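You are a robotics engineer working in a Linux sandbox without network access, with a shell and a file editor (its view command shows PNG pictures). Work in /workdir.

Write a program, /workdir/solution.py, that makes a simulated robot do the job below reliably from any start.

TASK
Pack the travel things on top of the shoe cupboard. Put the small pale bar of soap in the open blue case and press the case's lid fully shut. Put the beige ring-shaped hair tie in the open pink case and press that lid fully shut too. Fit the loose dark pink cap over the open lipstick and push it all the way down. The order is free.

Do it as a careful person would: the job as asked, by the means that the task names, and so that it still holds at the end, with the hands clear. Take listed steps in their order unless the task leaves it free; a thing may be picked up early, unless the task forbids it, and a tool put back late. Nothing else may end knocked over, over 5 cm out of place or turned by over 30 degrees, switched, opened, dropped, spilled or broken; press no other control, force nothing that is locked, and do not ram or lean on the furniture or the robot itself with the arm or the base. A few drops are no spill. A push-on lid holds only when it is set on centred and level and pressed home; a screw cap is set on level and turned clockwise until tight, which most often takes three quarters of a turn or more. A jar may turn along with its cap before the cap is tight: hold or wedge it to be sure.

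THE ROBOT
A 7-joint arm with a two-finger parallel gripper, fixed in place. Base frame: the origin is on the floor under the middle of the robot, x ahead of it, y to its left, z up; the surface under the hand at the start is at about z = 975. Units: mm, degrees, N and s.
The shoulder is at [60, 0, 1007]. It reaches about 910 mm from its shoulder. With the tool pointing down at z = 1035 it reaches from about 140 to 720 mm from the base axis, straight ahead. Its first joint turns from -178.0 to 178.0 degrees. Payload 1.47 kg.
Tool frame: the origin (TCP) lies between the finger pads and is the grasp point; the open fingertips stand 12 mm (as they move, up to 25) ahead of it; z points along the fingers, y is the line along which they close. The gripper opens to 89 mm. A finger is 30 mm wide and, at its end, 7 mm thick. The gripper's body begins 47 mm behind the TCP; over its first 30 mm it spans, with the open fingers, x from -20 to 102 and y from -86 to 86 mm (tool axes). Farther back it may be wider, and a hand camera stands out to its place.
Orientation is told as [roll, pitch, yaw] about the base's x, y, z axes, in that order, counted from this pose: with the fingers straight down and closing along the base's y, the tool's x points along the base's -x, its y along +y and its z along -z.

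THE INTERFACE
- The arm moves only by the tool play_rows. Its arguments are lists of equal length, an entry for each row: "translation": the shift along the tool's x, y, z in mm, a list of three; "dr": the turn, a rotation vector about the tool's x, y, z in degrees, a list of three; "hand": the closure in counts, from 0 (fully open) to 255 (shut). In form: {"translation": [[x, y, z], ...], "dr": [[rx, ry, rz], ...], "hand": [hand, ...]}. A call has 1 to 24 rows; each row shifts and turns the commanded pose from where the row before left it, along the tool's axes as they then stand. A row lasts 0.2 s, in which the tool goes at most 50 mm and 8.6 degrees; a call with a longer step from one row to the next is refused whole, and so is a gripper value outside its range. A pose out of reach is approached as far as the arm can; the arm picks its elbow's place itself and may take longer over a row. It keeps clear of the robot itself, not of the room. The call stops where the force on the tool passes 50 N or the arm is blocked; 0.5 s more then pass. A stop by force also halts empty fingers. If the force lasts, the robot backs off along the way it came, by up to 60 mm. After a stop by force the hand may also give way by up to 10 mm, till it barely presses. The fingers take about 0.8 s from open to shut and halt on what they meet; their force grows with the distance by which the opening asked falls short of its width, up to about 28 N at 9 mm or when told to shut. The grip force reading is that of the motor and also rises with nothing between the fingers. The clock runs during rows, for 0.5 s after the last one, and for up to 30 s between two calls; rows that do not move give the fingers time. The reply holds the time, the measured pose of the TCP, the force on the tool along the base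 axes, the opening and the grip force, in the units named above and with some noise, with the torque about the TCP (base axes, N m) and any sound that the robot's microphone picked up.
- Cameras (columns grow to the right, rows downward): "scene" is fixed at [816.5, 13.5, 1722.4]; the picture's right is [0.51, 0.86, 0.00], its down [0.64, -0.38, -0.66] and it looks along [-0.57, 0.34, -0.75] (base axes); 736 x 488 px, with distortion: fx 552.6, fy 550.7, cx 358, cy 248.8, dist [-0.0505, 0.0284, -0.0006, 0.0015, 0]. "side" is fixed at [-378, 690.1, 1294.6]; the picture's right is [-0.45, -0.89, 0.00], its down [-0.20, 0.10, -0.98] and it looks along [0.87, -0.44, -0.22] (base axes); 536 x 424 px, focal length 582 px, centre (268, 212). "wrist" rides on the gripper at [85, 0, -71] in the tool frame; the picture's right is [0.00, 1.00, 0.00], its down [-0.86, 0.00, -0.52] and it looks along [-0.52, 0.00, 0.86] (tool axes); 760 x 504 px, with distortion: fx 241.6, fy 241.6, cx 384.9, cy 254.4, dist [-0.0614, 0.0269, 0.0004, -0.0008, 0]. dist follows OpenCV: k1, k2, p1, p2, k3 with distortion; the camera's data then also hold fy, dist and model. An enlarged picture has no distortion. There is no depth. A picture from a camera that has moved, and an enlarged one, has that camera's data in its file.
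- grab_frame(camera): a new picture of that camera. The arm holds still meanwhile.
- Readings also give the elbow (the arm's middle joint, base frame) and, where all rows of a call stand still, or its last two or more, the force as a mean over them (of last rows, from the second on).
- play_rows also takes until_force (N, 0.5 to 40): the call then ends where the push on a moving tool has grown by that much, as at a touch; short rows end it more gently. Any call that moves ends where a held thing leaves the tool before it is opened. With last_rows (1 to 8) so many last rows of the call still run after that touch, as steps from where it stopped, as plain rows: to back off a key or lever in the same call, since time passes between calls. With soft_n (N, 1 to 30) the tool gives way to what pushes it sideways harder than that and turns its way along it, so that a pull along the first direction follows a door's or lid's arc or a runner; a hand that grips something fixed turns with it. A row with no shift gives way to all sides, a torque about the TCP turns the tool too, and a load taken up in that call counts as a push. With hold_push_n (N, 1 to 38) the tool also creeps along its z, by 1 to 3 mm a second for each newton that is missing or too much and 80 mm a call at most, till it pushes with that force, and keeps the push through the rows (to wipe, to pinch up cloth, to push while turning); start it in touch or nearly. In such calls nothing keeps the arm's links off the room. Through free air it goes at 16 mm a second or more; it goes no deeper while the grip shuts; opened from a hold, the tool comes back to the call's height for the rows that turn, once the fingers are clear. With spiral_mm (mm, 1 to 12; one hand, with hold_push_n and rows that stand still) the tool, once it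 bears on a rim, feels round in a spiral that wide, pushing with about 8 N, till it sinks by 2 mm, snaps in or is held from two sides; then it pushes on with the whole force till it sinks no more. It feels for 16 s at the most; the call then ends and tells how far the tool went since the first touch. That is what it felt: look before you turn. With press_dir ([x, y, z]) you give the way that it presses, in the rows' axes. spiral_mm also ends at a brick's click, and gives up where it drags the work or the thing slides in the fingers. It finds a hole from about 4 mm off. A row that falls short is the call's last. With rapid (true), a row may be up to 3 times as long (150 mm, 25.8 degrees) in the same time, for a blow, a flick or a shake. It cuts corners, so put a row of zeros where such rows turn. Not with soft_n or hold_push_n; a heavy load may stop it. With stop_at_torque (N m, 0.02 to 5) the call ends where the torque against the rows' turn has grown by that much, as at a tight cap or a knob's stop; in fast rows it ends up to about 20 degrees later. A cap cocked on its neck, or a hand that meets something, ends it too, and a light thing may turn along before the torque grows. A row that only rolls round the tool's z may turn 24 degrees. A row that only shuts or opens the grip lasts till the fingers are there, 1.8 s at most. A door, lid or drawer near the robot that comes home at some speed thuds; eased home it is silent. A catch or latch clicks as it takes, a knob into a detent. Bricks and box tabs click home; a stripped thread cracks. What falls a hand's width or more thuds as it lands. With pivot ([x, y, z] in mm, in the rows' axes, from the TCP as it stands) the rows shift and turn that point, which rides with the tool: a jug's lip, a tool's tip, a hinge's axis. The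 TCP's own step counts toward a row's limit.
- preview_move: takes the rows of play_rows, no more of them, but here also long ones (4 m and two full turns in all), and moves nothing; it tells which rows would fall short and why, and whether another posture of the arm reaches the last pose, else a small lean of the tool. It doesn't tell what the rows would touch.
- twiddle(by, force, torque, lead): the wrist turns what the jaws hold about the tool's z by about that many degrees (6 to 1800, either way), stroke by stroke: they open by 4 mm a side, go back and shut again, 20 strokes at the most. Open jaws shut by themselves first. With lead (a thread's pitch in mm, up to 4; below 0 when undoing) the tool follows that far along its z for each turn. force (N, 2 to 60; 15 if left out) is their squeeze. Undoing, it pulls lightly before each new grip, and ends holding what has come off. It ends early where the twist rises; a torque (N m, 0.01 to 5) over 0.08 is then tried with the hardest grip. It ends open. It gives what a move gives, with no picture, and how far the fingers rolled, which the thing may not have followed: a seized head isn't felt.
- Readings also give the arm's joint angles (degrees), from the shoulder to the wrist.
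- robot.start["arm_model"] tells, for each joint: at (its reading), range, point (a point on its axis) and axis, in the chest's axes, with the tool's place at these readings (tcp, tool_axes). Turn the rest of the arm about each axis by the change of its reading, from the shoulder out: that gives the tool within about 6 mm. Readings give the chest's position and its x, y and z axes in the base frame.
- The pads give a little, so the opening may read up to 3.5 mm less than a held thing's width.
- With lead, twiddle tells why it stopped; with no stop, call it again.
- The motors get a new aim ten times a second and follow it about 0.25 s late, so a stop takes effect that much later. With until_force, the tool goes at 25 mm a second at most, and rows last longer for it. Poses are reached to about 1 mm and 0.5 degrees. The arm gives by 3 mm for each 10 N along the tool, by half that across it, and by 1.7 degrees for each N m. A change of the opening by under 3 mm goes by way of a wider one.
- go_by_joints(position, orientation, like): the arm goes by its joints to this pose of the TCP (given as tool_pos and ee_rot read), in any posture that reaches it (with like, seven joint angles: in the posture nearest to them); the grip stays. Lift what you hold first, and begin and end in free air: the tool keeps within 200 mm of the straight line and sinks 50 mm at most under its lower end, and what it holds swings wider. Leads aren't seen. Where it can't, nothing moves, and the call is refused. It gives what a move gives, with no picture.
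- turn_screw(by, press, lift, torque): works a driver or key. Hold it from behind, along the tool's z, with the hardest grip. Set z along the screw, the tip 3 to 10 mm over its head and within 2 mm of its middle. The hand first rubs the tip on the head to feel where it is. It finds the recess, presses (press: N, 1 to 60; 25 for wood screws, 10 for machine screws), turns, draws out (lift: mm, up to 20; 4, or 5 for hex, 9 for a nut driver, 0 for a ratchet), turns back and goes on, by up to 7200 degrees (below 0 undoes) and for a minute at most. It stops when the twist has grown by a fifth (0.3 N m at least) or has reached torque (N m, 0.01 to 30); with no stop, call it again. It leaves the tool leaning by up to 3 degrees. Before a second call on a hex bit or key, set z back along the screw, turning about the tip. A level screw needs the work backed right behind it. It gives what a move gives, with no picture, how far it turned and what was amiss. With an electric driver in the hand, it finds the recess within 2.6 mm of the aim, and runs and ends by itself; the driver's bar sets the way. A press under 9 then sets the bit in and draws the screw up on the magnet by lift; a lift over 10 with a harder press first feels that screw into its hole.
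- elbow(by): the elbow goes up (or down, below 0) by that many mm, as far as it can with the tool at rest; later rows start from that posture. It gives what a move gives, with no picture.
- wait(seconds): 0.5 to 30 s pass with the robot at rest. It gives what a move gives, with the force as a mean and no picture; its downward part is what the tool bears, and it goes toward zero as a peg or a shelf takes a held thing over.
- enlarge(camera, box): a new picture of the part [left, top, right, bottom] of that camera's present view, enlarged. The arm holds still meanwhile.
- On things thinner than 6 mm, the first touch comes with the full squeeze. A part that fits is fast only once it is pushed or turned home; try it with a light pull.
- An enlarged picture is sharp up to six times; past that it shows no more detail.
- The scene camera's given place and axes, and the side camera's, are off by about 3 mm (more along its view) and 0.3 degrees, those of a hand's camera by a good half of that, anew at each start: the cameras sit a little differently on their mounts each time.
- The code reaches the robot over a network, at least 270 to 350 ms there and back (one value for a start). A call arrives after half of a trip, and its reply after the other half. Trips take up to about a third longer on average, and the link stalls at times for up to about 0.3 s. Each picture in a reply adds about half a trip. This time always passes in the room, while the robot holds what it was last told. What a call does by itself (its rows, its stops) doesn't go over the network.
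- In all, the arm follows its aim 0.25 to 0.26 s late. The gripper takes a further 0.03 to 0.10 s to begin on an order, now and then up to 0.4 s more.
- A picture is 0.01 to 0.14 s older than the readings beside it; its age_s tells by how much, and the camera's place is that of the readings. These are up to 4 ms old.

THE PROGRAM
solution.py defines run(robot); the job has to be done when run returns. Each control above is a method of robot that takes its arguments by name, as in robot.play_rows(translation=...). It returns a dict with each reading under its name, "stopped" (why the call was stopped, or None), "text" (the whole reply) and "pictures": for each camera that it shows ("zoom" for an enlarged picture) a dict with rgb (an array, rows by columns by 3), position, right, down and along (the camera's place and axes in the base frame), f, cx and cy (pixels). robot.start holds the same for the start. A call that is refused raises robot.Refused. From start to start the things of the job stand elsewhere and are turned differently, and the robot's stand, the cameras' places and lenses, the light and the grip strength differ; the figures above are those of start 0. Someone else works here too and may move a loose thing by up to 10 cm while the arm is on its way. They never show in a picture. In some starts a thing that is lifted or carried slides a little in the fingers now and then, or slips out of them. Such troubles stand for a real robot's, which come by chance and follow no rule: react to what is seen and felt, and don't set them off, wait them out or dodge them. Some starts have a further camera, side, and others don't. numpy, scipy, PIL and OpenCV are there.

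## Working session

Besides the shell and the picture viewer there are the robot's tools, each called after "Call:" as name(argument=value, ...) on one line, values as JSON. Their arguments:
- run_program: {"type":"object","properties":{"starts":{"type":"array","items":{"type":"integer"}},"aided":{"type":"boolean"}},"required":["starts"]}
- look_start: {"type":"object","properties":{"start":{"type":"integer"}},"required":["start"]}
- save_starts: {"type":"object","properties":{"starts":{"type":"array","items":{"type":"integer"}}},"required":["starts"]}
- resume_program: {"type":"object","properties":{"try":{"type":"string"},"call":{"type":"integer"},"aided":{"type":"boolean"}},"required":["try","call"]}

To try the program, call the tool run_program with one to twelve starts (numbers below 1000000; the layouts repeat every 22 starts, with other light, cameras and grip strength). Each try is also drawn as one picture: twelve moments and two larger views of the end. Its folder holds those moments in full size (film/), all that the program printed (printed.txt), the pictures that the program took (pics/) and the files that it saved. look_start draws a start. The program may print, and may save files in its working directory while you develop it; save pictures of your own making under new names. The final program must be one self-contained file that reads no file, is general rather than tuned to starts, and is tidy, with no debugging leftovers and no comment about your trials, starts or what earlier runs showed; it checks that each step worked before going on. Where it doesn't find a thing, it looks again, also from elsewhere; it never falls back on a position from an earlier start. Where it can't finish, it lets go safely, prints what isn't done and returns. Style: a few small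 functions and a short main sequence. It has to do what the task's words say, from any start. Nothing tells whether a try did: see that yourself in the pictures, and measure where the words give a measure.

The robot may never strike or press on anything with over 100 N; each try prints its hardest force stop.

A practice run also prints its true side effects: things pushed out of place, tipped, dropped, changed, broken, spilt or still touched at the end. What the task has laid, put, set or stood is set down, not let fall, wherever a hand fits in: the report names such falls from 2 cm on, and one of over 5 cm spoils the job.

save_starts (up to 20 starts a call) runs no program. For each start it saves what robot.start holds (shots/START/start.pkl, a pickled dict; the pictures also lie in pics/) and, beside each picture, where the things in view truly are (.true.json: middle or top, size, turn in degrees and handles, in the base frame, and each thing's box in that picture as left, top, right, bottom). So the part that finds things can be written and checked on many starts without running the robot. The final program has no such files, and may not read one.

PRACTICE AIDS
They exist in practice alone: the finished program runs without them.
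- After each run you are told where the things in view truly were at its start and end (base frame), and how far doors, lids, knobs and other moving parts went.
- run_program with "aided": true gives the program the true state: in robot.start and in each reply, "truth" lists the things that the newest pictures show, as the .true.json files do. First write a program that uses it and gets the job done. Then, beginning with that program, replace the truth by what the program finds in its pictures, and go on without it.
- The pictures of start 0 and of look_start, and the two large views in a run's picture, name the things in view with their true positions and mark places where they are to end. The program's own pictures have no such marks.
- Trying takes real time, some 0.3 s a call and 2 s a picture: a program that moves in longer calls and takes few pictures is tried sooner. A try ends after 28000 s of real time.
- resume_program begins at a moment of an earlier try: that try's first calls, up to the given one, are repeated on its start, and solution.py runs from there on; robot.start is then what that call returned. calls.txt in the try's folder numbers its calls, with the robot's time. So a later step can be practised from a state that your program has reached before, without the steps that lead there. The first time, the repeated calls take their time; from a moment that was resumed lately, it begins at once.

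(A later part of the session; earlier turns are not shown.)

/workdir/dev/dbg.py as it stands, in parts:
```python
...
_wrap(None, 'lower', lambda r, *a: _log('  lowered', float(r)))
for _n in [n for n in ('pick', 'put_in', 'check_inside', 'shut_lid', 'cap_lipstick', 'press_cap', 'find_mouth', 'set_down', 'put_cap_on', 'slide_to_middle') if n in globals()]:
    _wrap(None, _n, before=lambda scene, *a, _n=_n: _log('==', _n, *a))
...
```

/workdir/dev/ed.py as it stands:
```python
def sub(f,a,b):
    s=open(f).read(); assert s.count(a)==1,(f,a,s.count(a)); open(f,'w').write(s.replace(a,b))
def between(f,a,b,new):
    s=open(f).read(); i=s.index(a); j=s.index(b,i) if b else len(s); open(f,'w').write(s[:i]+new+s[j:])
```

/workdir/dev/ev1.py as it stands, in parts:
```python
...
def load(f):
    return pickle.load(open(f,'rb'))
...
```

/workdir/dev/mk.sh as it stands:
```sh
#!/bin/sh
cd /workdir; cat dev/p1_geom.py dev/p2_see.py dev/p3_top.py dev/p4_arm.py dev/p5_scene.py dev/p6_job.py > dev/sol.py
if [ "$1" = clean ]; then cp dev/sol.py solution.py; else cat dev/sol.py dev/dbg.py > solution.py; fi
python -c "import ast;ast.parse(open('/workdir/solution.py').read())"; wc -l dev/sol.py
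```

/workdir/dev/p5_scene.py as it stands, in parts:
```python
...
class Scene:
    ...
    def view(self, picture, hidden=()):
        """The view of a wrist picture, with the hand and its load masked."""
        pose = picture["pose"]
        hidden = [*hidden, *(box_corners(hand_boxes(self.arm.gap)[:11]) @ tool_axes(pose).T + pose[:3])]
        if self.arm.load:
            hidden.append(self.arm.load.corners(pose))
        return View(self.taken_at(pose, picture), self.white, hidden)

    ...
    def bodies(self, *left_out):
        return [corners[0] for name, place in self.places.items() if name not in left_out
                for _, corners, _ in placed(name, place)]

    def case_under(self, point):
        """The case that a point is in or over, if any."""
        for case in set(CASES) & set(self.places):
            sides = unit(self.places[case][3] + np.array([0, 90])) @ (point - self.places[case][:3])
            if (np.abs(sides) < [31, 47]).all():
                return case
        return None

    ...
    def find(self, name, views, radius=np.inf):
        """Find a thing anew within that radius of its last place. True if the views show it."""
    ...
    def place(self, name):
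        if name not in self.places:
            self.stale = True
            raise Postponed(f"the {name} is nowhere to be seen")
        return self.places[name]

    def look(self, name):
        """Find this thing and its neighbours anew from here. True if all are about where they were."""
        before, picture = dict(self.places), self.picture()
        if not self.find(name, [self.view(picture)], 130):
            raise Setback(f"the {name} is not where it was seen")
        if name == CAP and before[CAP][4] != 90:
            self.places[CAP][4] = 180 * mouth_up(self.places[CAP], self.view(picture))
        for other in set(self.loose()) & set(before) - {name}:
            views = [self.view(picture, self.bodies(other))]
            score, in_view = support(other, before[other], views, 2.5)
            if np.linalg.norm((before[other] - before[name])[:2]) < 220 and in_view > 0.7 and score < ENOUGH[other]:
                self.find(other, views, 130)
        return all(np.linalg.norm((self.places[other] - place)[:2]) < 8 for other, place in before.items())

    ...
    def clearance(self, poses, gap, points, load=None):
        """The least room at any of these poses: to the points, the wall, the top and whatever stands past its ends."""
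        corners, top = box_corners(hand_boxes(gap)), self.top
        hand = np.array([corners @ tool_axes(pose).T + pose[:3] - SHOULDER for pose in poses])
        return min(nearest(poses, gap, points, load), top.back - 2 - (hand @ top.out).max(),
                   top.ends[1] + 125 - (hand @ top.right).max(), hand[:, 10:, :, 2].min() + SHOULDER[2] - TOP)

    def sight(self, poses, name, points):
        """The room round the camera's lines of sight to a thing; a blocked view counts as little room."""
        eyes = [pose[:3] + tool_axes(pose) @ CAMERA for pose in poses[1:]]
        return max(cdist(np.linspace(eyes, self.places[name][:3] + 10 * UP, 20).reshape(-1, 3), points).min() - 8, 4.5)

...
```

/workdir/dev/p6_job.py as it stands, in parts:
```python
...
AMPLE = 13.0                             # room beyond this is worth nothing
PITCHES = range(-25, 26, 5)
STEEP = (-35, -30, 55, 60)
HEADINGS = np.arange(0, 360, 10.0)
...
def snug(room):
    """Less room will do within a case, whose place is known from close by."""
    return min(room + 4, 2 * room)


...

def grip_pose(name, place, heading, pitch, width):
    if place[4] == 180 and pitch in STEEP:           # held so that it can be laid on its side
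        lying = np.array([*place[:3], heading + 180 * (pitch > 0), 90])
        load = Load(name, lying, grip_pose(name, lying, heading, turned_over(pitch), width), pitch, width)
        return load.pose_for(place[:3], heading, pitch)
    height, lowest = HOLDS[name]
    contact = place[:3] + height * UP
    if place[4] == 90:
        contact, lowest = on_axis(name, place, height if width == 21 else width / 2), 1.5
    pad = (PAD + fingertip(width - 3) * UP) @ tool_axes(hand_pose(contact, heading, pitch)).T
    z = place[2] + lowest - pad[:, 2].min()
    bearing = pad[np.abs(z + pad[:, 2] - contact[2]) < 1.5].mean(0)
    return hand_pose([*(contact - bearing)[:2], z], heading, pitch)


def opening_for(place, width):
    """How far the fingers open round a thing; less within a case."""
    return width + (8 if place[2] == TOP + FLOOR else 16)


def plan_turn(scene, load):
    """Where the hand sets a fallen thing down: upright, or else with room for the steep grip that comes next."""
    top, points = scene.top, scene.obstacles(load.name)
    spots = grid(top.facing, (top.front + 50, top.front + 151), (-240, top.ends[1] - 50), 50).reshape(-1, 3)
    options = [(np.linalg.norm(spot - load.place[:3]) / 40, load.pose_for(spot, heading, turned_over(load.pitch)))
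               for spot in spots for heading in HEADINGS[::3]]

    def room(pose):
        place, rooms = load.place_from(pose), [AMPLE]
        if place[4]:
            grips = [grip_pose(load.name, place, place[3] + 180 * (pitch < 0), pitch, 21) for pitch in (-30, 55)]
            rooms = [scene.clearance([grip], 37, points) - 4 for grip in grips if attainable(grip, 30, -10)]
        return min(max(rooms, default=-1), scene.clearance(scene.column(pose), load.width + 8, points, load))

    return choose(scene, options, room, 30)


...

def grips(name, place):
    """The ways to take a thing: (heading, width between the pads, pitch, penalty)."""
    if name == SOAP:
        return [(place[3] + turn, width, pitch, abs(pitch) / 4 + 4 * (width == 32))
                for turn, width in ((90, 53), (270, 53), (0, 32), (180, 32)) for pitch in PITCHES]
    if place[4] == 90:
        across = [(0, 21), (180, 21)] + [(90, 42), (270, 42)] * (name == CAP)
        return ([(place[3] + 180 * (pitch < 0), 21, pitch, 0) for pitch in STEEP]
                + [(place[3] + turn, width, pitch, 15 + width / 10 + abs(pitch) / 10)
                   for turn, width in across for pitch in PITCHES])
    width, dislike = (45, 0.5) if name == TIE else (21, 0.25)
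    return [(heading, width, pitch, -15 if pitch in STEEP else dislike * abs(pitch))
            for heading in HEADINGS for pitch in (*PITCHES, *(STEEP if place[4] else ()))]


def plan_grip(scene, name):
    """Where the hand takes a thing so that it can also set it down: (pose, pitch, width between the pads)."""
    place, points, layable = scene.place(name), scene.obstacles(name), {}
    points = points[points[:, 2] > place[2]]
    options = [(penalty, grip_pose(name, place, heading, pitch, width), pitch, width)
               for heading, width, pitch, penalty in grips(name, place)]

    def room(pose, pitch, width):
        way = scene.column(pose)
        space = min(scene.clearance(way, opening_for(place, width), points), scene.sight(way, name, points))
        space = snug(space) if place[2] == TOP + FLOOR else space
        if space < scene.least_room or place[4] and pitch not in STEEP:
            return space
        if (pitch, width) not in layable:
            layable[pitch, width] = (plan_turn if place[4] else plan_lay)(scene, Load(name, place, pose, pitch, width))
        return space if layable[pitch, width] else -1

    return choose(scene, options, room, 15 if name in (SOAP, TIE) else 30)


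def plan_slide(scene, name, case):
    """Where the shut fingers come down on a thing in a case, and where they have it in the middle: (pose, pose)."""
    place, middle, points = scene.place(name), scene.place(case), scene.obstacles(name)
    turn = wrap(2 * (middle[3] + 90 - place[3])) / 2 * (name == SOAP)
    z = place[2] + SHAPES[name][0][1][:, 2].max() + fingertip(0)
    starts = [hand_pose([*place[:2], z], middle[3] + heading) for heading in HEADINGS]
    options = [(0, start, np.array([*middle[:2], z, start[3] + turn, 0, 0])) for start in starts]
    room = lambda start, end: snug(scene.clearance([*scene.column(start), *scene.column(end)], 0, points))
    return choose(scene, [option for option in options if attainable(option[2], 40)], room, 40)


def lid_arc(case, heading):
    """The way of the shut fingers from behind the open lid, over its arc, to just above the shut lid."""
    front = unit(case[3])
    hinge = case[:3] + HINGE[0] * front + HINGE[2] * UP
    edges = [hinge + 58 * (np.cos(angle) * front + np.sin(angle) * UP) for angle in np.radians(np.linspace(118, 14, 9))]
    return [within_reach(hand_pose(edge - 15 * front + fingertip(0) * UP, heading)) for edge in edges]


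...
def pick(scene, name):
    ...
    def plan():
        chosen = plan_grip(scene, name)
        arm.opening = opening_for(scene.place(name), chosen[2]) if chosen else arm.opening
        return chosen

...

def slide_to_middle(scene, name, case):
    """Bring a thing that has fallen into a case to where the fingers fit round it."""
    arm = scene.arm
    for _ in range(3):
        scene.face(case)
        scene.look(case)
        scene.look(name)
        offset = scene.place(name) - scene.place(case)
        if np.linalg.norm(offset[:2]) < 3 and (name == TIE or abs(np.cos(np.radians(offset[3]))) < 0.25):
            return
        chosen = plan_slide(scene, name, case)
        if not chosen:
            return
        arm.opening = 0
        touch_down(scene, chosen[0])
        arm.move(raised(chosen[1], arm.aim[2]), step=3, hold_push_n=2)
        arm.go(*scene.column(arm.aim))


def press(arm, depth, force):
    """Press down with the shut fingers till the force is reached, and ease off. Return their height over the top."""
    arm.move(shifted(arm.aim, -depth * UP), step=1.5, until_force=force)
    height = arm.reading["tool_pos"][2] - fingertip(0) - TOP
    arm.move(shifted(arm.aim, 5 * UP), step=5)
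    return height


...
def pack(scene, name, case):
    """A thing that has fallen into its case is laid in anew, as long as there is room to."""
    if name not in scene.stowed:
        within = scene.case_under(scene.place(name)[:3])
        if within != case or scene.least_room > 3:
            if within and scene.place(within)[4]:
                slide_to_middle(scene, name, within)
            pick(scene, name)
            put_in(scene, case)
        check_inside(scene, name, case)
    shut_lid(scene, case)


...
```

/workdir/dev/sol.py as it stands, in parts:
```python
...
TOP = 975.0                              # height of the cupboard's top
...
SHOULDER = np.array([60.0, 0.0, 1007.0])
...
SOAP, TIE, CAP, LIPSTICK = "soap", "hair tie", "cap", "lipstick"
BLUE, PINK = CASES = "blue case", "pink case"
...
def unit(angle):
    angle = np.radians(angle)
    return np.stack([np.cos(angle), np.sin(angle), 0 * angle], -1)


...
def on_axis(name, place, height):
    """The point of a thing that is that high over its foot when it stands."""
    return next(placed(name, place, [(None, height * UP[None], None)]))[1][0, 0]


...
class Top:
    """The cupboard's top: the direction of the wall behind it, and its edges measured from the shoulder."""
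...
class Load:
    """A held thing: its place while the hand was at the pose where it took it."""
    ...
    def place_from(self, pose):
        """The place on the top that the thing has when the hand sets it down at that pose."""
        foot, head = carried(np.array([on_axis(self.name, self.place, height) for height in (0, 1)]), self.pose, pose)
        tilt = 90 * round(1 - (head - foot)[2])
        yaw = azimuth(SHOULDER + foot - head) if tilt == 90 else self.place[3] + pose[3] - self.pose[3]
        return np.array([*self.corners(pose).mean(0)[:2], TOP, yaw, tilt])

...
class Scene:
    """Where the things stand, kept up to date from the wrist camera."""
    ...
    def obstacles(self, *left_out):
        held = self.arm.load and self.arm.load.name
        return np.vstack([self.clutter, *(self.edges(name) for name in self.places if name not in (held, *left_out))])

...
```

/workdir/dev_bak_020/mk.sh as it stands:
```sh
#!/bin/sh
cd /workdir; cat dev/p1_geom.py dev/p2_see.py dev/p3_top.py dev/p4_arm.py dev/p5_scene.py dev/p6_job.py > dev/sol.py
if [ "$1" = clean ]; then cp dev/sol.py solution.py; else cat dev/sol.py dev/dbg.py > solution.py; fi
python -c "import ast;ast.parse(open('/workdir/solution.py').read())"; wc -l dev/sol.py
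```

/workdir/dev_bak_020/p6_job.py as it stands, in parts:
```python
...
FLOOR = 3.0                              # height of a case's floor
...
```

View /workdir/dev/t1.png

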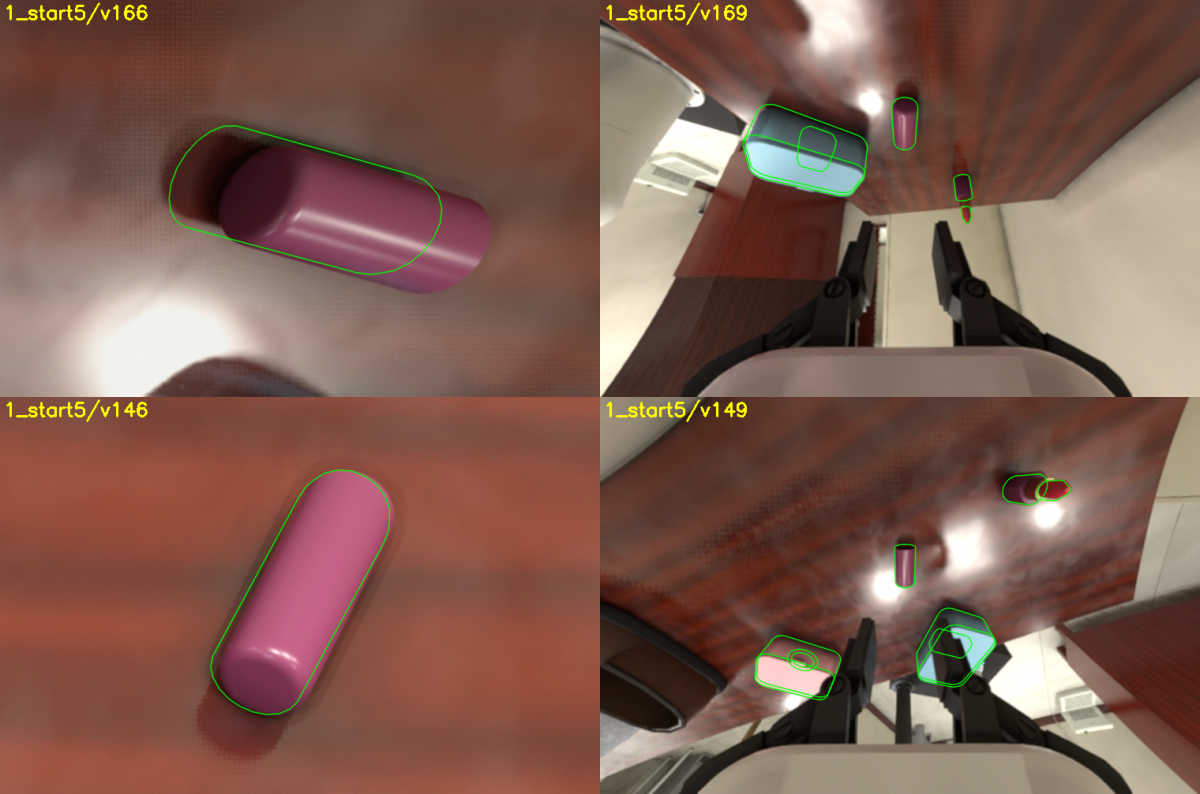

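```bash
cd /workdir; ls runs/020_start208 | grep -v '^v'; cat runs/020_start208/printed.txt; echo; cat runs/020_start205/printed.txt; echo; grep -h "left the tool" runs/*/log.txt | wc -l; grep -l "left the tool" runs/*/log.txt
```

```text
calls.txt
film
film.png
log.txt
pics
printed.txt
scene.pk
solution.py
the hair tie slipped out of the fingers
the hair tie is nowhere to be seen
the hair tie is nowhere to be seen
the hair tie is nowhere to be seen
the hair tie is nowhere to be seen
there is no room for the hand at the lipstick
the cap slipped out of the fingers
the hair tie is nowhere to be seen
the hair tie is nowhere to be seen
the hair tie is nowhere to be seen
the hair tie is nowhere to be seen
the cap slipped out of the fingers
the arm was stopped: out of reach
the arm was stopped: out of reach
the arm was stopped: out of reach
the arm was stopped: out of reach
the arm was stopped: out of reach
the arm was stopped: out of reach
the arm was stopped: out of reach
the arm was stopped: out of reach
the arm was stopped: out of reach
the arm was stopped: out of reach
the arm was stopped: out of reach
the arm was stopped: out of reach
the arm was stopped: out of reach
the arm was stopped: out of reach
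the arm was stopped: out of reach
not done: the hair tie in the shut pink case
not done: the cap on the lipstick

the cap slipped out of the fingers
the cap slipped out of the fingers
the cap met the tip of the lipstick
there is no room for the hand at the lipstick
there is no room for the hand at the lipstick
the cap met the tip of the lipstick
there is no room for the hand at the lipstick
not done: the cap on the lipstick

14
runs/008_start2/log.txt
runs/009_start4/log.txt
runs/014_start2/log.txt
runs/014_start8/log.txt
runs/015_start4/log.txt
runs/020_start205/log.txt
runs/020_start208/log.txt
runs/021_start5/log.txt
```

```bash
cd /workdir; cat runs/021_start9/printed.txt; awk '/== cap_lipstick/{f=1} f' runs/021_start9/log.txt | grep -vE "elbow|fit (pink case|blue case|sleeve) |^ *[0-9]+ +[0-9.]+ +\. " | cut -c1-190 | head -50; ls runs/021_start9/ | tr '\n' ' '
```

```text
the soap slipped out of the fingers
the cap slipped out of the fingers
there is no room for the hand at the cap
there is no room for the hand at the cap
there is no room for the hand at the cap
not done: the cap on the lipstick
134  259.8 == cap_lipstick
134  259.8 == pick cap
137  263.2   fit cap 1 0.77 [408.6, 468.8, 975.0, 34.0, 0.0] err 0.9 0
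141  269.0   fit cap 1 0.64 [408.5, 468.0, 975.0, 34.1, 0.0] err 0.5 0
141  269.0 plan cap [408.6, 468.8, 1017.0, -80.0, 0.0, -0.0] rel -133.37 0 21
143  273.4   lowered -0.70
144  275.7 == put_cap_on
147  279.5   fit lipstick 1 0.60 [397.1, 392.7, 975.0, -150.4, 0.0] err 0.7 0
148  281.2 TESTDROP cap row 1 of 5
150  285.2 SETBACK go the cap slipped out of the fingers
151  287.0 SURVEY
155  293.7   TRUTH cap [395.0, 391.0, 1083.0, -131.0, 0.0] -> [317.0, 408.0, 985.0, -30.0, 90.0]
161  300.9   fit cap 3 0.23 [318.8, 418.8, 975.0, -51.3, 0.0] err 11.0 0
161  300.9   fit cap 3 0.63 [315.6, 407.9, 975.0, -120.8, 90.0] err 1.4 0
161  300.9   fit lipstick 3 0.40 [396.0, 391.6, 975.0, -58.8, 0.0] err 1.2 0
161  300.9   fit lipstick 3 0.20 [386.0, 400.0, 975.0, -39.3, 90.0] err 14.2 0
161  300.9 == cap_lipstick
161  300.9 == find_mouth
165  308.2   fit cap 1 0.67 [316.0, 407.3, 975.0, 239.8, 90.0] err 1.2 0
165  308.2 == pick cap
165  308.2 SETBACK approach there is no room for the hand at the cap
165  308.2 == cap_lipstick
165  308.2 == find_mouth
169  312.0   fit cap 1 0.65 [316.0, 407.3, 975.0, 239.8, 90.0] err 1.2 0
169  312.0 == pick cap
169  312.0 SETBACK approach there is no room for the hand at the cap
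169  312.0 == cap_lipstick
169  312.0 == find_mouth
173  315.6   fit cap 1 0.66 [316.1, 407.3, 975.0, 239.8, 90.0] err 1.1 0
173  315.6 == pick cap
173  315.6 SETBACK approach there is no room for the hand at the cap
174  318.9 END real 766
calls.txt film film.png log.txt pics printed.txt scene.pk solution.py v004.pk v007.pk v011.pk v014.pk v018.pk v025.pk v033.pk v036.pk v039.pk v042.pk v044.pk v053.pk v055.pk v064.pk v066.pk v069.pk v073.pk v079.pk v083.pk v090.pk v093.pk v102.pk v106.pk v113.pk v117.pk v125.pk v128.pk v137.pk v141.pk v147.pk v155.pk v158.pk v161.pk v164.pk v165.pk v168.pk v169.pk v172.pk v173.pk 
```

```bash
cd /workdir; python dev/vw.py 2 600 runs/021_start9/v158.pk runs/021_start9/v164.pk; cat dev/plan2.py; grep "^ *[0-9]* *[0-9.]* top" runs/021_start9/log.txt
```

```text
import sys,glob,pickle,time; sys.path.insert(0,'/workdir/dev')
from sol import *
from multiprocessing import Pool
def mk(d):
    places,clutter,top=pickle.load(open(d+'/scene.pk','rb'))
    sc=Scene.__new__(Scene); sc.places=places; sc.clutter=clutter; sc.top=Top.__new__(Top); vars(sc.top).update(top); sc.stowed=set(); sc.least_room=8
    class A: pass
    sc.arm=A(); sc.arm.load=None; sc.arm.aim=np.array([400,300,1100,45,0,0.]); return sc
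def one(d):
    rng=np.random.default_rng(int(d[-3:])); out=[]
    for tilt in (180,90,90):
        sc=mk(d); t0=time.time()
        for n,c in (SOAP,BLUE),(TIE,PINK): sc.places[c][4]=0; sc.places[n]=sc.places[c]*[1,1,1,1,0]
        while True:
            p=SHOULDER+(sc.top.front+rng.uniform(15,340))*sc.top.out+rng.uniform(-200,250)*sc.top.right; p[2]=TOP
            if not sc.case_under(p) and np.linalg.norm((sc.obstacles(CAP)-p)[:,:2],axis=1).min()>25 and np.linalg.norm(p-SHOULDER)<720: break
        sc.places[CAP]=np.array([*p,rng.uniform(-180,180),tilt]); steps=[]
        for k in range(6):
            for sc.least_room in (8,4,1.5):
                sc.arm.load=None; g=plan_grip(sc,CAP)
                if g: break
            if not g: steps.append('NONE'); break
            pose,pitch,w=g; sc.arm.aim=pose; ld=sc.arm.load=Load(CAP,sc.places[CAP],pose,pitch,w)
            if not ld.place[4]: steps.append('ok'); break
            q=plan_turn(sc,ld)
            if not q: steps.append('NOTURN'); break
            q,=q; sc.arm.aim=q
            foot,head=carried(np.array([on_axis(CAP,ld.place,h) for h in (0,1)]),ld.pose,q); tl=90*round(1-(head-foot)[2])
            low=(box_corners(hand_boxes(21))[:2].reshape(-1,3)@tool_axes(q).T+q[:3])[:,2].min()-TOP
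            sc.places[CAP]=np.array([*ld.corners(q).mean(0)[:2],TOP,azimuth(SHOULDER+foot-head),tl]); steps.append('r%g p%d w%d->%d'%(sc.least_room,pitch,w,tl))
        out.append('%s %d depth %.0f %s %.0fs'%(d[-3:],tilt,(p-SHOULDER)@sc.top.out-sc.top.front,steps,time.time()-t0))
    for n,c in (SOAP,BLUE),(TIE,PINK):
        sc=mk(d); cs=sc.places[c]; res=[]
        for a,b in ((8,24),(-8,-24),(-8,24)):
            sc.places[n]=np.array([*(cs[:3]+a*unit(cs[3])+b*unit(cs[3]+90)+FLOOR*UP),cs[3]+70,0]); res.append(bool(plan_slide(sc,n,c)))
        sc.places[n]=np.array([*(cs[:3]+FLOOR*UP+[1,1,0]),cs[3]+95,0])
        for sc.least_room in (8,4,1.5):
            if plan_grip(sc,n): break
        out.append('   %s slide %s grip at %g'%(n,res,sc.least_room))
    return out
if __name__=='__main__':
    for o in Pool(2).map(one,sorted(glob.glob('/workdir/runs/020_start*'))): print('\n'.join(o))
 11   17.0 top 45.00 345 [-492, 312] mount [0.8, -0.4, 1.8] white [11.4, 10.2, 8.4] clutter 782
```

View /workdir/dev/t1.png

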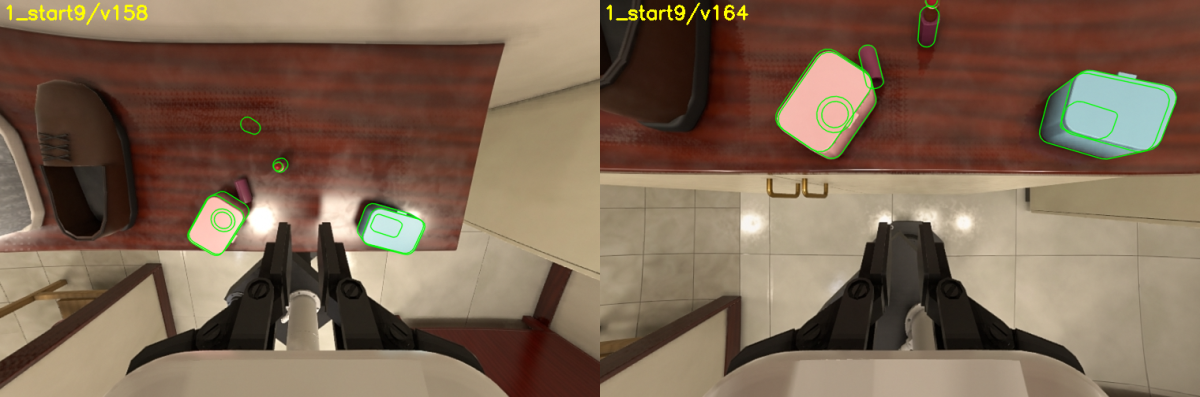

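```bash
cd /workdir; for s in 9 5; do echo "--- $s"; grep -E "TESTDROP|== |SETBACK|TRUTH|plan |lowered" runs/021_start$s/log.txt | awk '$1<135' | cut -c1-150 | head -42; done; grep -c "" runs/021_start9/calls.txt; head -5 runs/021_start9/calls.txt
```

```text
--- 9
 11   17.0 == pick soap
 18   35.4 plan soap [357.7, 237.1, 1003.8, 150.0, 4.3, -2.5] rel 111.43 -5 53
 20   40.0   lowered 0.34
 21   42.2 == put_in blue case
 26   52.2 TESTDROP soap row 0 of 5
 28   58.8 SETBACK go the soap slipped out of the fingers
 33   66.0   TRUTH soap [457.0, 176.0, 1120.0, 119.0, 0.0] -> [460.0, 182.0, 988.0, 132.0, 0.0]
 39   73.3 == slide_to_middle soap blue case
 48   93.1   lowered -0.20
 53   99.1   TRUTH soap [460.0, 182.0, 988.0, 132.0, 0.0] -> [458.0, 177.0, 988.0, 126.0, 0.0]
 59  112.6   lowered -0.10
 66  120.5 == pick soap
 73  133.8 plan soap [454.5, 174.7, 1005.6, 34.7, 0.0, 0.0] rel 10.80 0 53
 75  138.3   lowered -0.92
 76  140.4 == put_in blue case
 83  151.3 plan blue case [456.2, 174.9, 1006.0, 28.7, -4.4, -2.4] rel 4.90
 85  156.1   lowered 0.75
 87  161.0 == check_inside soap blue case
 90  163.8   TRUTH soap [457.0, 175.0, 1030.0, 119.0, 5.0] -> [458.0, 177.0, 988.0, 118.0, 0.0]
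 90  163.8 == shut_lid blue case
 95  173.5 plan blue case [389.1, 137.3, 1089.2, 29.4, 0.0, 0.0] rel 6.75
 99  185.6 == pick hair tie
106  199.9 plan hair tie [390.3, 524.2, 999.2, 100.0, -0.0, 0.0] rel 42.22 0 45
108  205.3   lowered -3.17
110  208.7 == put_in pink case
117  221.2 plan pink case [244.5, 396.2, 1003.4, 99.8, -0.8, 4.9] rel 34.75
119  226.0   lowered 1.51
121  230.9 == check_inside hair tie pink case
125  239.2   TRUTH hair tie [244.0, 396.0, 1024.0, -141.0, 5.0] -> [244.0, 398.0, 982.0, -140.0, 0.0]
125  239.2 == shut_lid pink case
130  247.5 plan pink case [229.9, 474.7, 1089.2, -78.9, 0.0, -0.0] rel -149.18
134  259.8 == cap_lipstick
134  259.8 == pick cap
--- 5
 11   16.8 == pick soap
 19   40.3 plan soap [530.9, 421.5, 1005.9, 199.4, 4.7, 1.7] rel 157.54 -5 32
 21   44.6   lowered -0.05
 22   47.0 == put_in blue case
 31   69.4 plan blue case [357.1, 256.2, 1008.5, -90.7, 0.1, 5.0] rel -131.48
 33   74.0   lowered 3.53
 35   78.9 == check_inside soap blue case
 38   81.7   TRUTH soap [357.0, 258.0, 1029.0, -91.0, 0.0] -> [357.0, 258.0, 988.0, -91.0, 0.0]
 38   81.7 == shut_lid blue case
 43   89.7 plan blue case [357.9, 333.6, 1089.2, -91.0, -0.0, -0.0] rel -139.24
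 47  101.7 == pick hair tie
 54  118.2 plan hair tie [393.8, 499.4, 999.2, 10.0, 0.0, 0.0] rel -46.24 0 45
 56  123.5   lowered -2.97
 58  126.8 == put_in pink case
 62  133.8 TESTDROP hair tie row 2 of 5
 64  140.5 SETBACK go the hair tie slipped out of the fingers
 68  146.0   TRUTH hair tie [254.0, 448.0, 1119.0, 158.0, 5.0] -> [253.0, 447.0, 982.0, 160.0, 0.0]
 80  169.4 == slide_to_middle hair tie pink case
 85  174.4 == pick hair tie
 92  187.8 plan hair tie [253.6, 446.7, 1003.3, -10.0, -4.9, 0.9] rel -76.57 -5 45
 94  193.0   lowered -0.91
 96  196.8 == put_in pink case
 99  200.0   TRUTH pink case [254.0, 446.0, 993.0, -7.0, 0.0] -> [251.0, 446.0, 993.0, -6.0, 0.0]
103  208.2 plan pink case [251.6, 448.0, 1005.8, -4.5, -5.0, 0.4] rel -71.38
105  213.1   lowered 1.35
107  217.9 == check_inside hair tie pink case
110  220.9   TRUTH hair tie [250.0, 450.0, 1024.0, 173.0, 3.0] -> [251.0, 449.0, 982.0, 173.0, 0.0]
110  220.9 == shut_lid pink case
115  230.9 plan pink case [174.8, 455.2, 1089.2, -6.0, 0.0, -0.0] rel -81.88
119  243.2 == cap_lipstick
119  243.2 == pick cap
127  259.4 plan cap [440.6, 527.6, 1019.1, 200.0, 9.4, 3.4] rel 145.80 -10 21
129  263.9   lowered -0.25
130  266.1 == put_cap_on
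132  272.6 SETBACK go the cap slipped out of the fingers
174
1 4.8 s play_rows
2 6.5 s elbow
3 7.8 s play_rows
4 8.1 s grab_frame
5 10.1 s play_rows
```

```bash
cd /workdir/dev; cat ed.py; cat > /tmp/e.py <<'EOF'
from ed import *
f='p6_job.py'
s=open(f).read()
a=s.index('def plan_slide('); b=s.index('def lid_arc('); s=s[:a]+s[b:]
a=s.index('def slide_to_middle('); b=s.index('def press(arm'); s=s[:a]+s[b:]
a=s.index('def opening_for('); b=s.index('def plan_turn('); s=s[:a]+s[b:]
open(f,'w').write(s)
sub(f,'''    """A thing that has fallen into its case is laid in anew, as long as there is room to."""
    if name not in scene.stowed:
        within = scene.case_under(scene.place(name)[:3])
        if within != case or scene.least_room > 3:
            if within and scene.place(within)[4]:
                slide_to_middle(scene, name, within)
            pick(scene, name)
''','''    if name not in scene.stowed:
        if scene.case_under(scene.place(name)[:3]) != case:
            pick(scene, name)
''')
sub(f,'''        space = min(scene.clearance(way, opening_for(place, width), points), scene.sight(way, name, points))
        space = snug(space) if place[2] == TOP + FLOOR else space
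''','''        space = min(scene.clearance(way, width + PLAY, points), scene.sight(way, name, points))
''')
sub(f,"opening_for(scene.place(name), chosen[2]) if chosen","chosen[2] + PLAY if chosen")
sub(f,"scene.clearance([grip], 37, points)","scene.clearance([grip], 21 + PLAY, points)")
sub(f,"PITCHES = range(-25, 26, 5)\n","PLAY = 16.0                              # how much wider than a thing the fingers open\nPITCHES = range(-25, 26, 5)\n")
sub(f,"def grip_pose(name, place, heading, pitch, width):\n",'''def grip_pose(name, place, heading, pitch, width, aside=0):
    """The hand pose for a grip; aside shifts it toward the heading, on a thing that lies."""
''')
sub(f,"        contact, lowest = on_axis(name, place, height if width == 21 else width / 2), 1.5\n",
 "        contact, lowest = on_axis(name, place, height if pitch in STEEP else 21) + aside * unit(heading), 1.5\n")
between(f,'def grips(name, place):','def plan_grip(','''def grips(name, place):
    """The ways to take a thing: (penalty, heading, pitch, width between the pads, shift aside)."""
    if name == SOAP:
        return [(abs(pitch) / 4 + 4 * (width == 32), place[3] + turn, pitch, width, 0)
                for turn, width in ((90, 53), (270, 53), (0, 32), (180, 32)) for pitch in PITCHES]
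    if place[4] == 90:
        across = [(0, 21, 20), (180, 21, 20)] + [(90, 42, 11), (270, 42, 11)] * (name == CAP)
        return ([(0, place[3] + 180 * (pitch < 0), pitch, 21, 0) for pitch in STEEP]
                + [(15 + width / 10 + abs(pitch) / 10 + 4 * abs(side), place[3] + turn, pitch, width, side * edge)
                   for turn, width, edge in across for pitch in PITCHES for side in (-1, 0, 1)])
    width, dislike = (45, 0.5) if name == TIE else (21, 0.25)
    return [(-15 if pitch in STEEP else dislike * abs(pitch), heading, pitch, width, 0)
            for heading in HEADINGS for pitch in (*PITCHES, *(STEEP if place[4] else ()))]


''')
sub(f,'''    options = [(penalty, grip_pose(name, place, heading, pitch, width), pitch, width)
               for heading, width, pitch, penalty in grips(name, place)]
''','''    options = [(penalty, grip_pose(name, place, *grip), *grip[1:3]) for penalty, *grip in grips(name, place)]
''')
f='p5_scene.py'
sub(f,"if not self.find(name, [self.view(picture)], 130):","if not self.find(name, [self.view(picture, self.bodies(name, *CASES))], 130):")
EOF
python /tmp/e.py 2>&1 || PYTHONPATH=. python /tmp/e.py; grep -n "def grips" -A3 p6_job.py; grep -n "def plan_grip" -B4 p6_job.py; sh mk.sh
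```

```text
def sub(f,a,b):
    s=open(f).read(); assert s.count(a)==1,(f,a,s.count(a)); open(f,'w').write(s.replace(a,b))
def between(f,a,b,new):
    s=open(f).read(); i=s.index(a); j=s.index(b,i) if b else len(s); open(f,'w').write(s[:i]+new+s[j:])
Traceback (most recent call last):
  File "/tmp/e.py", line 1, in <module>
    from ed import *
ModuleNotFoundError: No module named 'ed'
96:def grips(name, place):
97-    """The ways to take a thing: (penalty, heading, pitch, width between the pads, shift aside)."""
98-    if name == SOAP:
99-        return [(abs(pitch) / 4 + 4 * (width == 32), place[3] + turn, pitch, width, 0)
107-    return [(-15 if pitch in STEEP else dislike * abs(pitch), heading, pitch, width, 0)
108-            for heading in HEADINGS for pitch in (*PITCHES, *(STEEP if place[4] else ()))]
109-
110-
111:def plan_grip(scene, name):
1104 dev/sol.py
```

```bash
cd /workdir/dev; nproc; cat > plan3.py <<'EOF'
import sys,glob,pickle,time; sys.path.insert(0,'/workdir/dev')
from sol import *
from multiprocessing import Pool
def mk(d):
    places,clutter,top=pickle.load(open(d+'/scene.pk','rb'))
    sc=Scene.__new__(Scene); sc.places=places; sc.clutter=clutter; sc.top=Top.__new__(Top); vars(sc.top).update(top); sc.stowed=set(); sc.least_room=8
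    class A: pass
    sc.arm=A(); sc.arm.load=None; sc.arm.aim=np.array([400,300,1100,45,0,0.]); return sc
def one(d):
    rng=np.random.default_rng(int(d[-3:])); out=[]
    for kind in ('case','case','wall','lip'):
        sc=mk(d); t0=time.time()
        for n,c in (SOAP,BLUE),(TIE,PINK): sc.places[c][4]=0; sc.places[n]=sc.places[c]*[1,1,1,1,0]
        for _ in range(200):
            if kind=='wall':
                p=SHOULDER+(sc.top.back-11)*sc.top.out+rng.uniform(-100,200)*sc.top.right; yaw=sc.top.facing+90+180*rng.integers(2)
            elif kind=='lip':
                a=rng.uniform(0,360); p=sc.places[LIPSTICK][:3]+22*unit(a); yaw=a+90+rng.uniform(-10,10)
            else:
                c=sc.places[CASES[rng.integers(2)]]; k=rng.integers(4); a=c[3]+90*k
                p=c[:3]+((34,50)[k%2]+11)*unit(a)+rng.uniform(-25,25)*unit(a+90); yaw=a+90+180*rng.integers(2)
            p[2]=TOP
            if (p-SHOULDER)@sc.top.out>sc.top.front+15 and np.linalg.norm((sc.obstacles(CAP)-p)[:,:2],axis=1).min()>9: break
        sc.places[CAP]=np.array([*p,yaw,90]); steps=[]
        for k in range(6):
            for sc.least_room in (8,4,1.5):
                sc.arm.load=None; g=plan_grip(sc,CAP)
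                if g: break
            if not g: steps.append('NONE'); break
            pose,pitch,w=g; sc.arm.aim=pose; ld=sc.arm.load=Load(CAP,sc.places[CAP],pose,pitch,w)
            if not ld.place[4]: steps.append('ok'); break
            q=plan_turn(sc,ld)
            if not q: steps.append('NOTURN'); break
            q,=q; sc.arm.aim=q
            sc.places[CAP]=ld.place_from(q); steps.append('r%g p%d w%d->%d'%(sc.least_room,pitch,w,sc.places[CAP][4]))
        out.append('%s %s dist %.0f %s %.0fs'%(d[-3:],kind,np.linalg.norm(p-SHOULDER),steps,time.time()-t0))
    return out
if __name__=='__main__':
    for o in Pool(2).map(one,sorted(glob.glob('/workdir/runs/020_start*'))): print('\n'.join(o))
EOF
timeout 550 python plan3.py
```

```text
2
200 case dist 467 ['r4 p0 w42->90', 'r8 p55 w21->0', 'ok'] 4s
200 case dist 462 ['r4 p0 w42->90', 'r8 p55 w21->0', 'ok'] 4s
200 wall dist 648 ['NONE'] 1s
200 lip dist 421 ['NONE'] 3s
201 case dist 557 ['r4 p0 w42->90', 'r8 p55 w21->0', 'ok'] 5s
201 case dist 555 ['r4 p0 w42->90', 'r8 p55 w21->0', 'ok'] 4s
201 wall dist 697 ['NONE'] 0s
201 lip dist 417 ['r8 p-15 w42->90', 'r8 p-35 w21->0', 'ok'] 1s
202 case dist 534 ['r4 p0 w42->90', 'r8 p-35 w21->0', 'ok'] 3s
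202 case dist 534 ['r4 p0 w42->90', 'r8 p55 w21->0', 'ok'] 4s
202 wall dist 745 ['NONE'] 0s
202 lip dist 502 ['r4 p0 w42->90', 'r8 p55 w21->0', 'ok'] 6s
203 case dist 436 ['r4 p0 w42->90', 'r8 p55 w21->0', 'ok'] 3s
203 case dist 382 ['r4 p0 w42->90', 'r8 p-35 w21->0', 'ok'] 3s
203 wall dist 696 ['NONE'] 0s
203 lip dist 550 ['r8 p-15 w42->90', 'r8 p55 w21->0', 'ok'] 1s
204 case dist 481 ['r4 p0 w42->90', 'r8 p55 w21->0', 'ok'] 4s
204 case dist 443 ['r4 p0 w42->90', 'r8 p55 w21->0', 'ok'] 4s
204 wall dist 646 ['NONE'] 2s
204 lip dist 577 ['r4 p0 w42->90', 'r8 p55 w21->0', 'ok'] 4s
205 case dist 399 ['r4 p0 w42->90', 'r8 p55 w21->0', 'ok'] 3s
205 case dist 408 ['r4 p0 w42->90', 'r8 p55 w21->0', 'ok'] 3s
205 wall dist 692 ['NONE'] 0s
205 lip dist 668 ['NONE'] 0s
206 case dist 555 ['r4 p0 w42->90', 'r8 p55 w21->0', 'ok'] 6s
206 case dist 464 ['r4 p0 w42->90', 'r8 p55 w21->0', 'ok'] 7s
206 wall dist 698 ['NONE'] 0s
206 lip dist 443 ['r4 p0 w42->90', 'r8 p55 w21->0', 'ok'] 5s
207 case dist 432 ['r4 p0 w42->90', 'r8 p55 w21->0', 'ok'] 2s
207 case dist 415 ['r4 p0 w42->90', 'r8 p-35 w21->0', 'ok'] 2s
207 wall dist 697 ['NONE'] 0s
207 lip dist 532 ['r8 p-15 w42->90', 'r8 p55 w21->0', 'ok'] 1s
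208 case dist 568 ['r4 p0 w42->90', 'r8 p55 w21->0', 'ok'] 3s
208 case dist 497 ['r4 p0 w42->90', 'r8 p-30 w21->0', 'ok'] 4s
208 wall dist 752 ['NONE'] 0s
208 lip dist 704 ['NONE'] 1s
209 case dist 402 ['r4 p0 w42->90', 'r8 p55 w21->0', 'ok'] 3s
209 case dist 475 ['r4 p0 w42->90', 'r8 p-35 w21->0', 'ok'] 3s
209 wall dist 705 ['NONE'] 0s
209 lip dist 460 ['r8 p-15 w42->90', 'r8 p-35 w21->0', 'ok'] 2s
210 case dist 515 ['r4 p0 w42->90', 'r8 p55 w21->0', 'ok'] 4s
210 case dist 569 ['r4 p0 w42->90', 'r8 p-35 w21->0', 'ok'] 4s
210 wall dist 748 ['NONE'] 0s
210 lip dist 607 ['r8 p-15 w42->90', 'r8 p-35 w21->0', 'ok'] 3s
211 case dist 458 ['NONE'] 5s
211 case dist 481 ['r4 p0 w42->90', 'r8 p-35 w21->0', 'ok'] 5s
211 wall dist 723 ['r1.5 p-25 w42->90', 'r8 p-35 w21->0', 'ok'] 4s
211 lip dist 532 ['r8 p-15 w42->90', 'r8 p55 w21->0', 'ok'] 1s
```

```bash
cd /workdir; sed -i "s/, 'slide_to_middle')/)/" dev/dbg.py; sh dev/mk.sh
```

```text
1104 dev/sol.py
```

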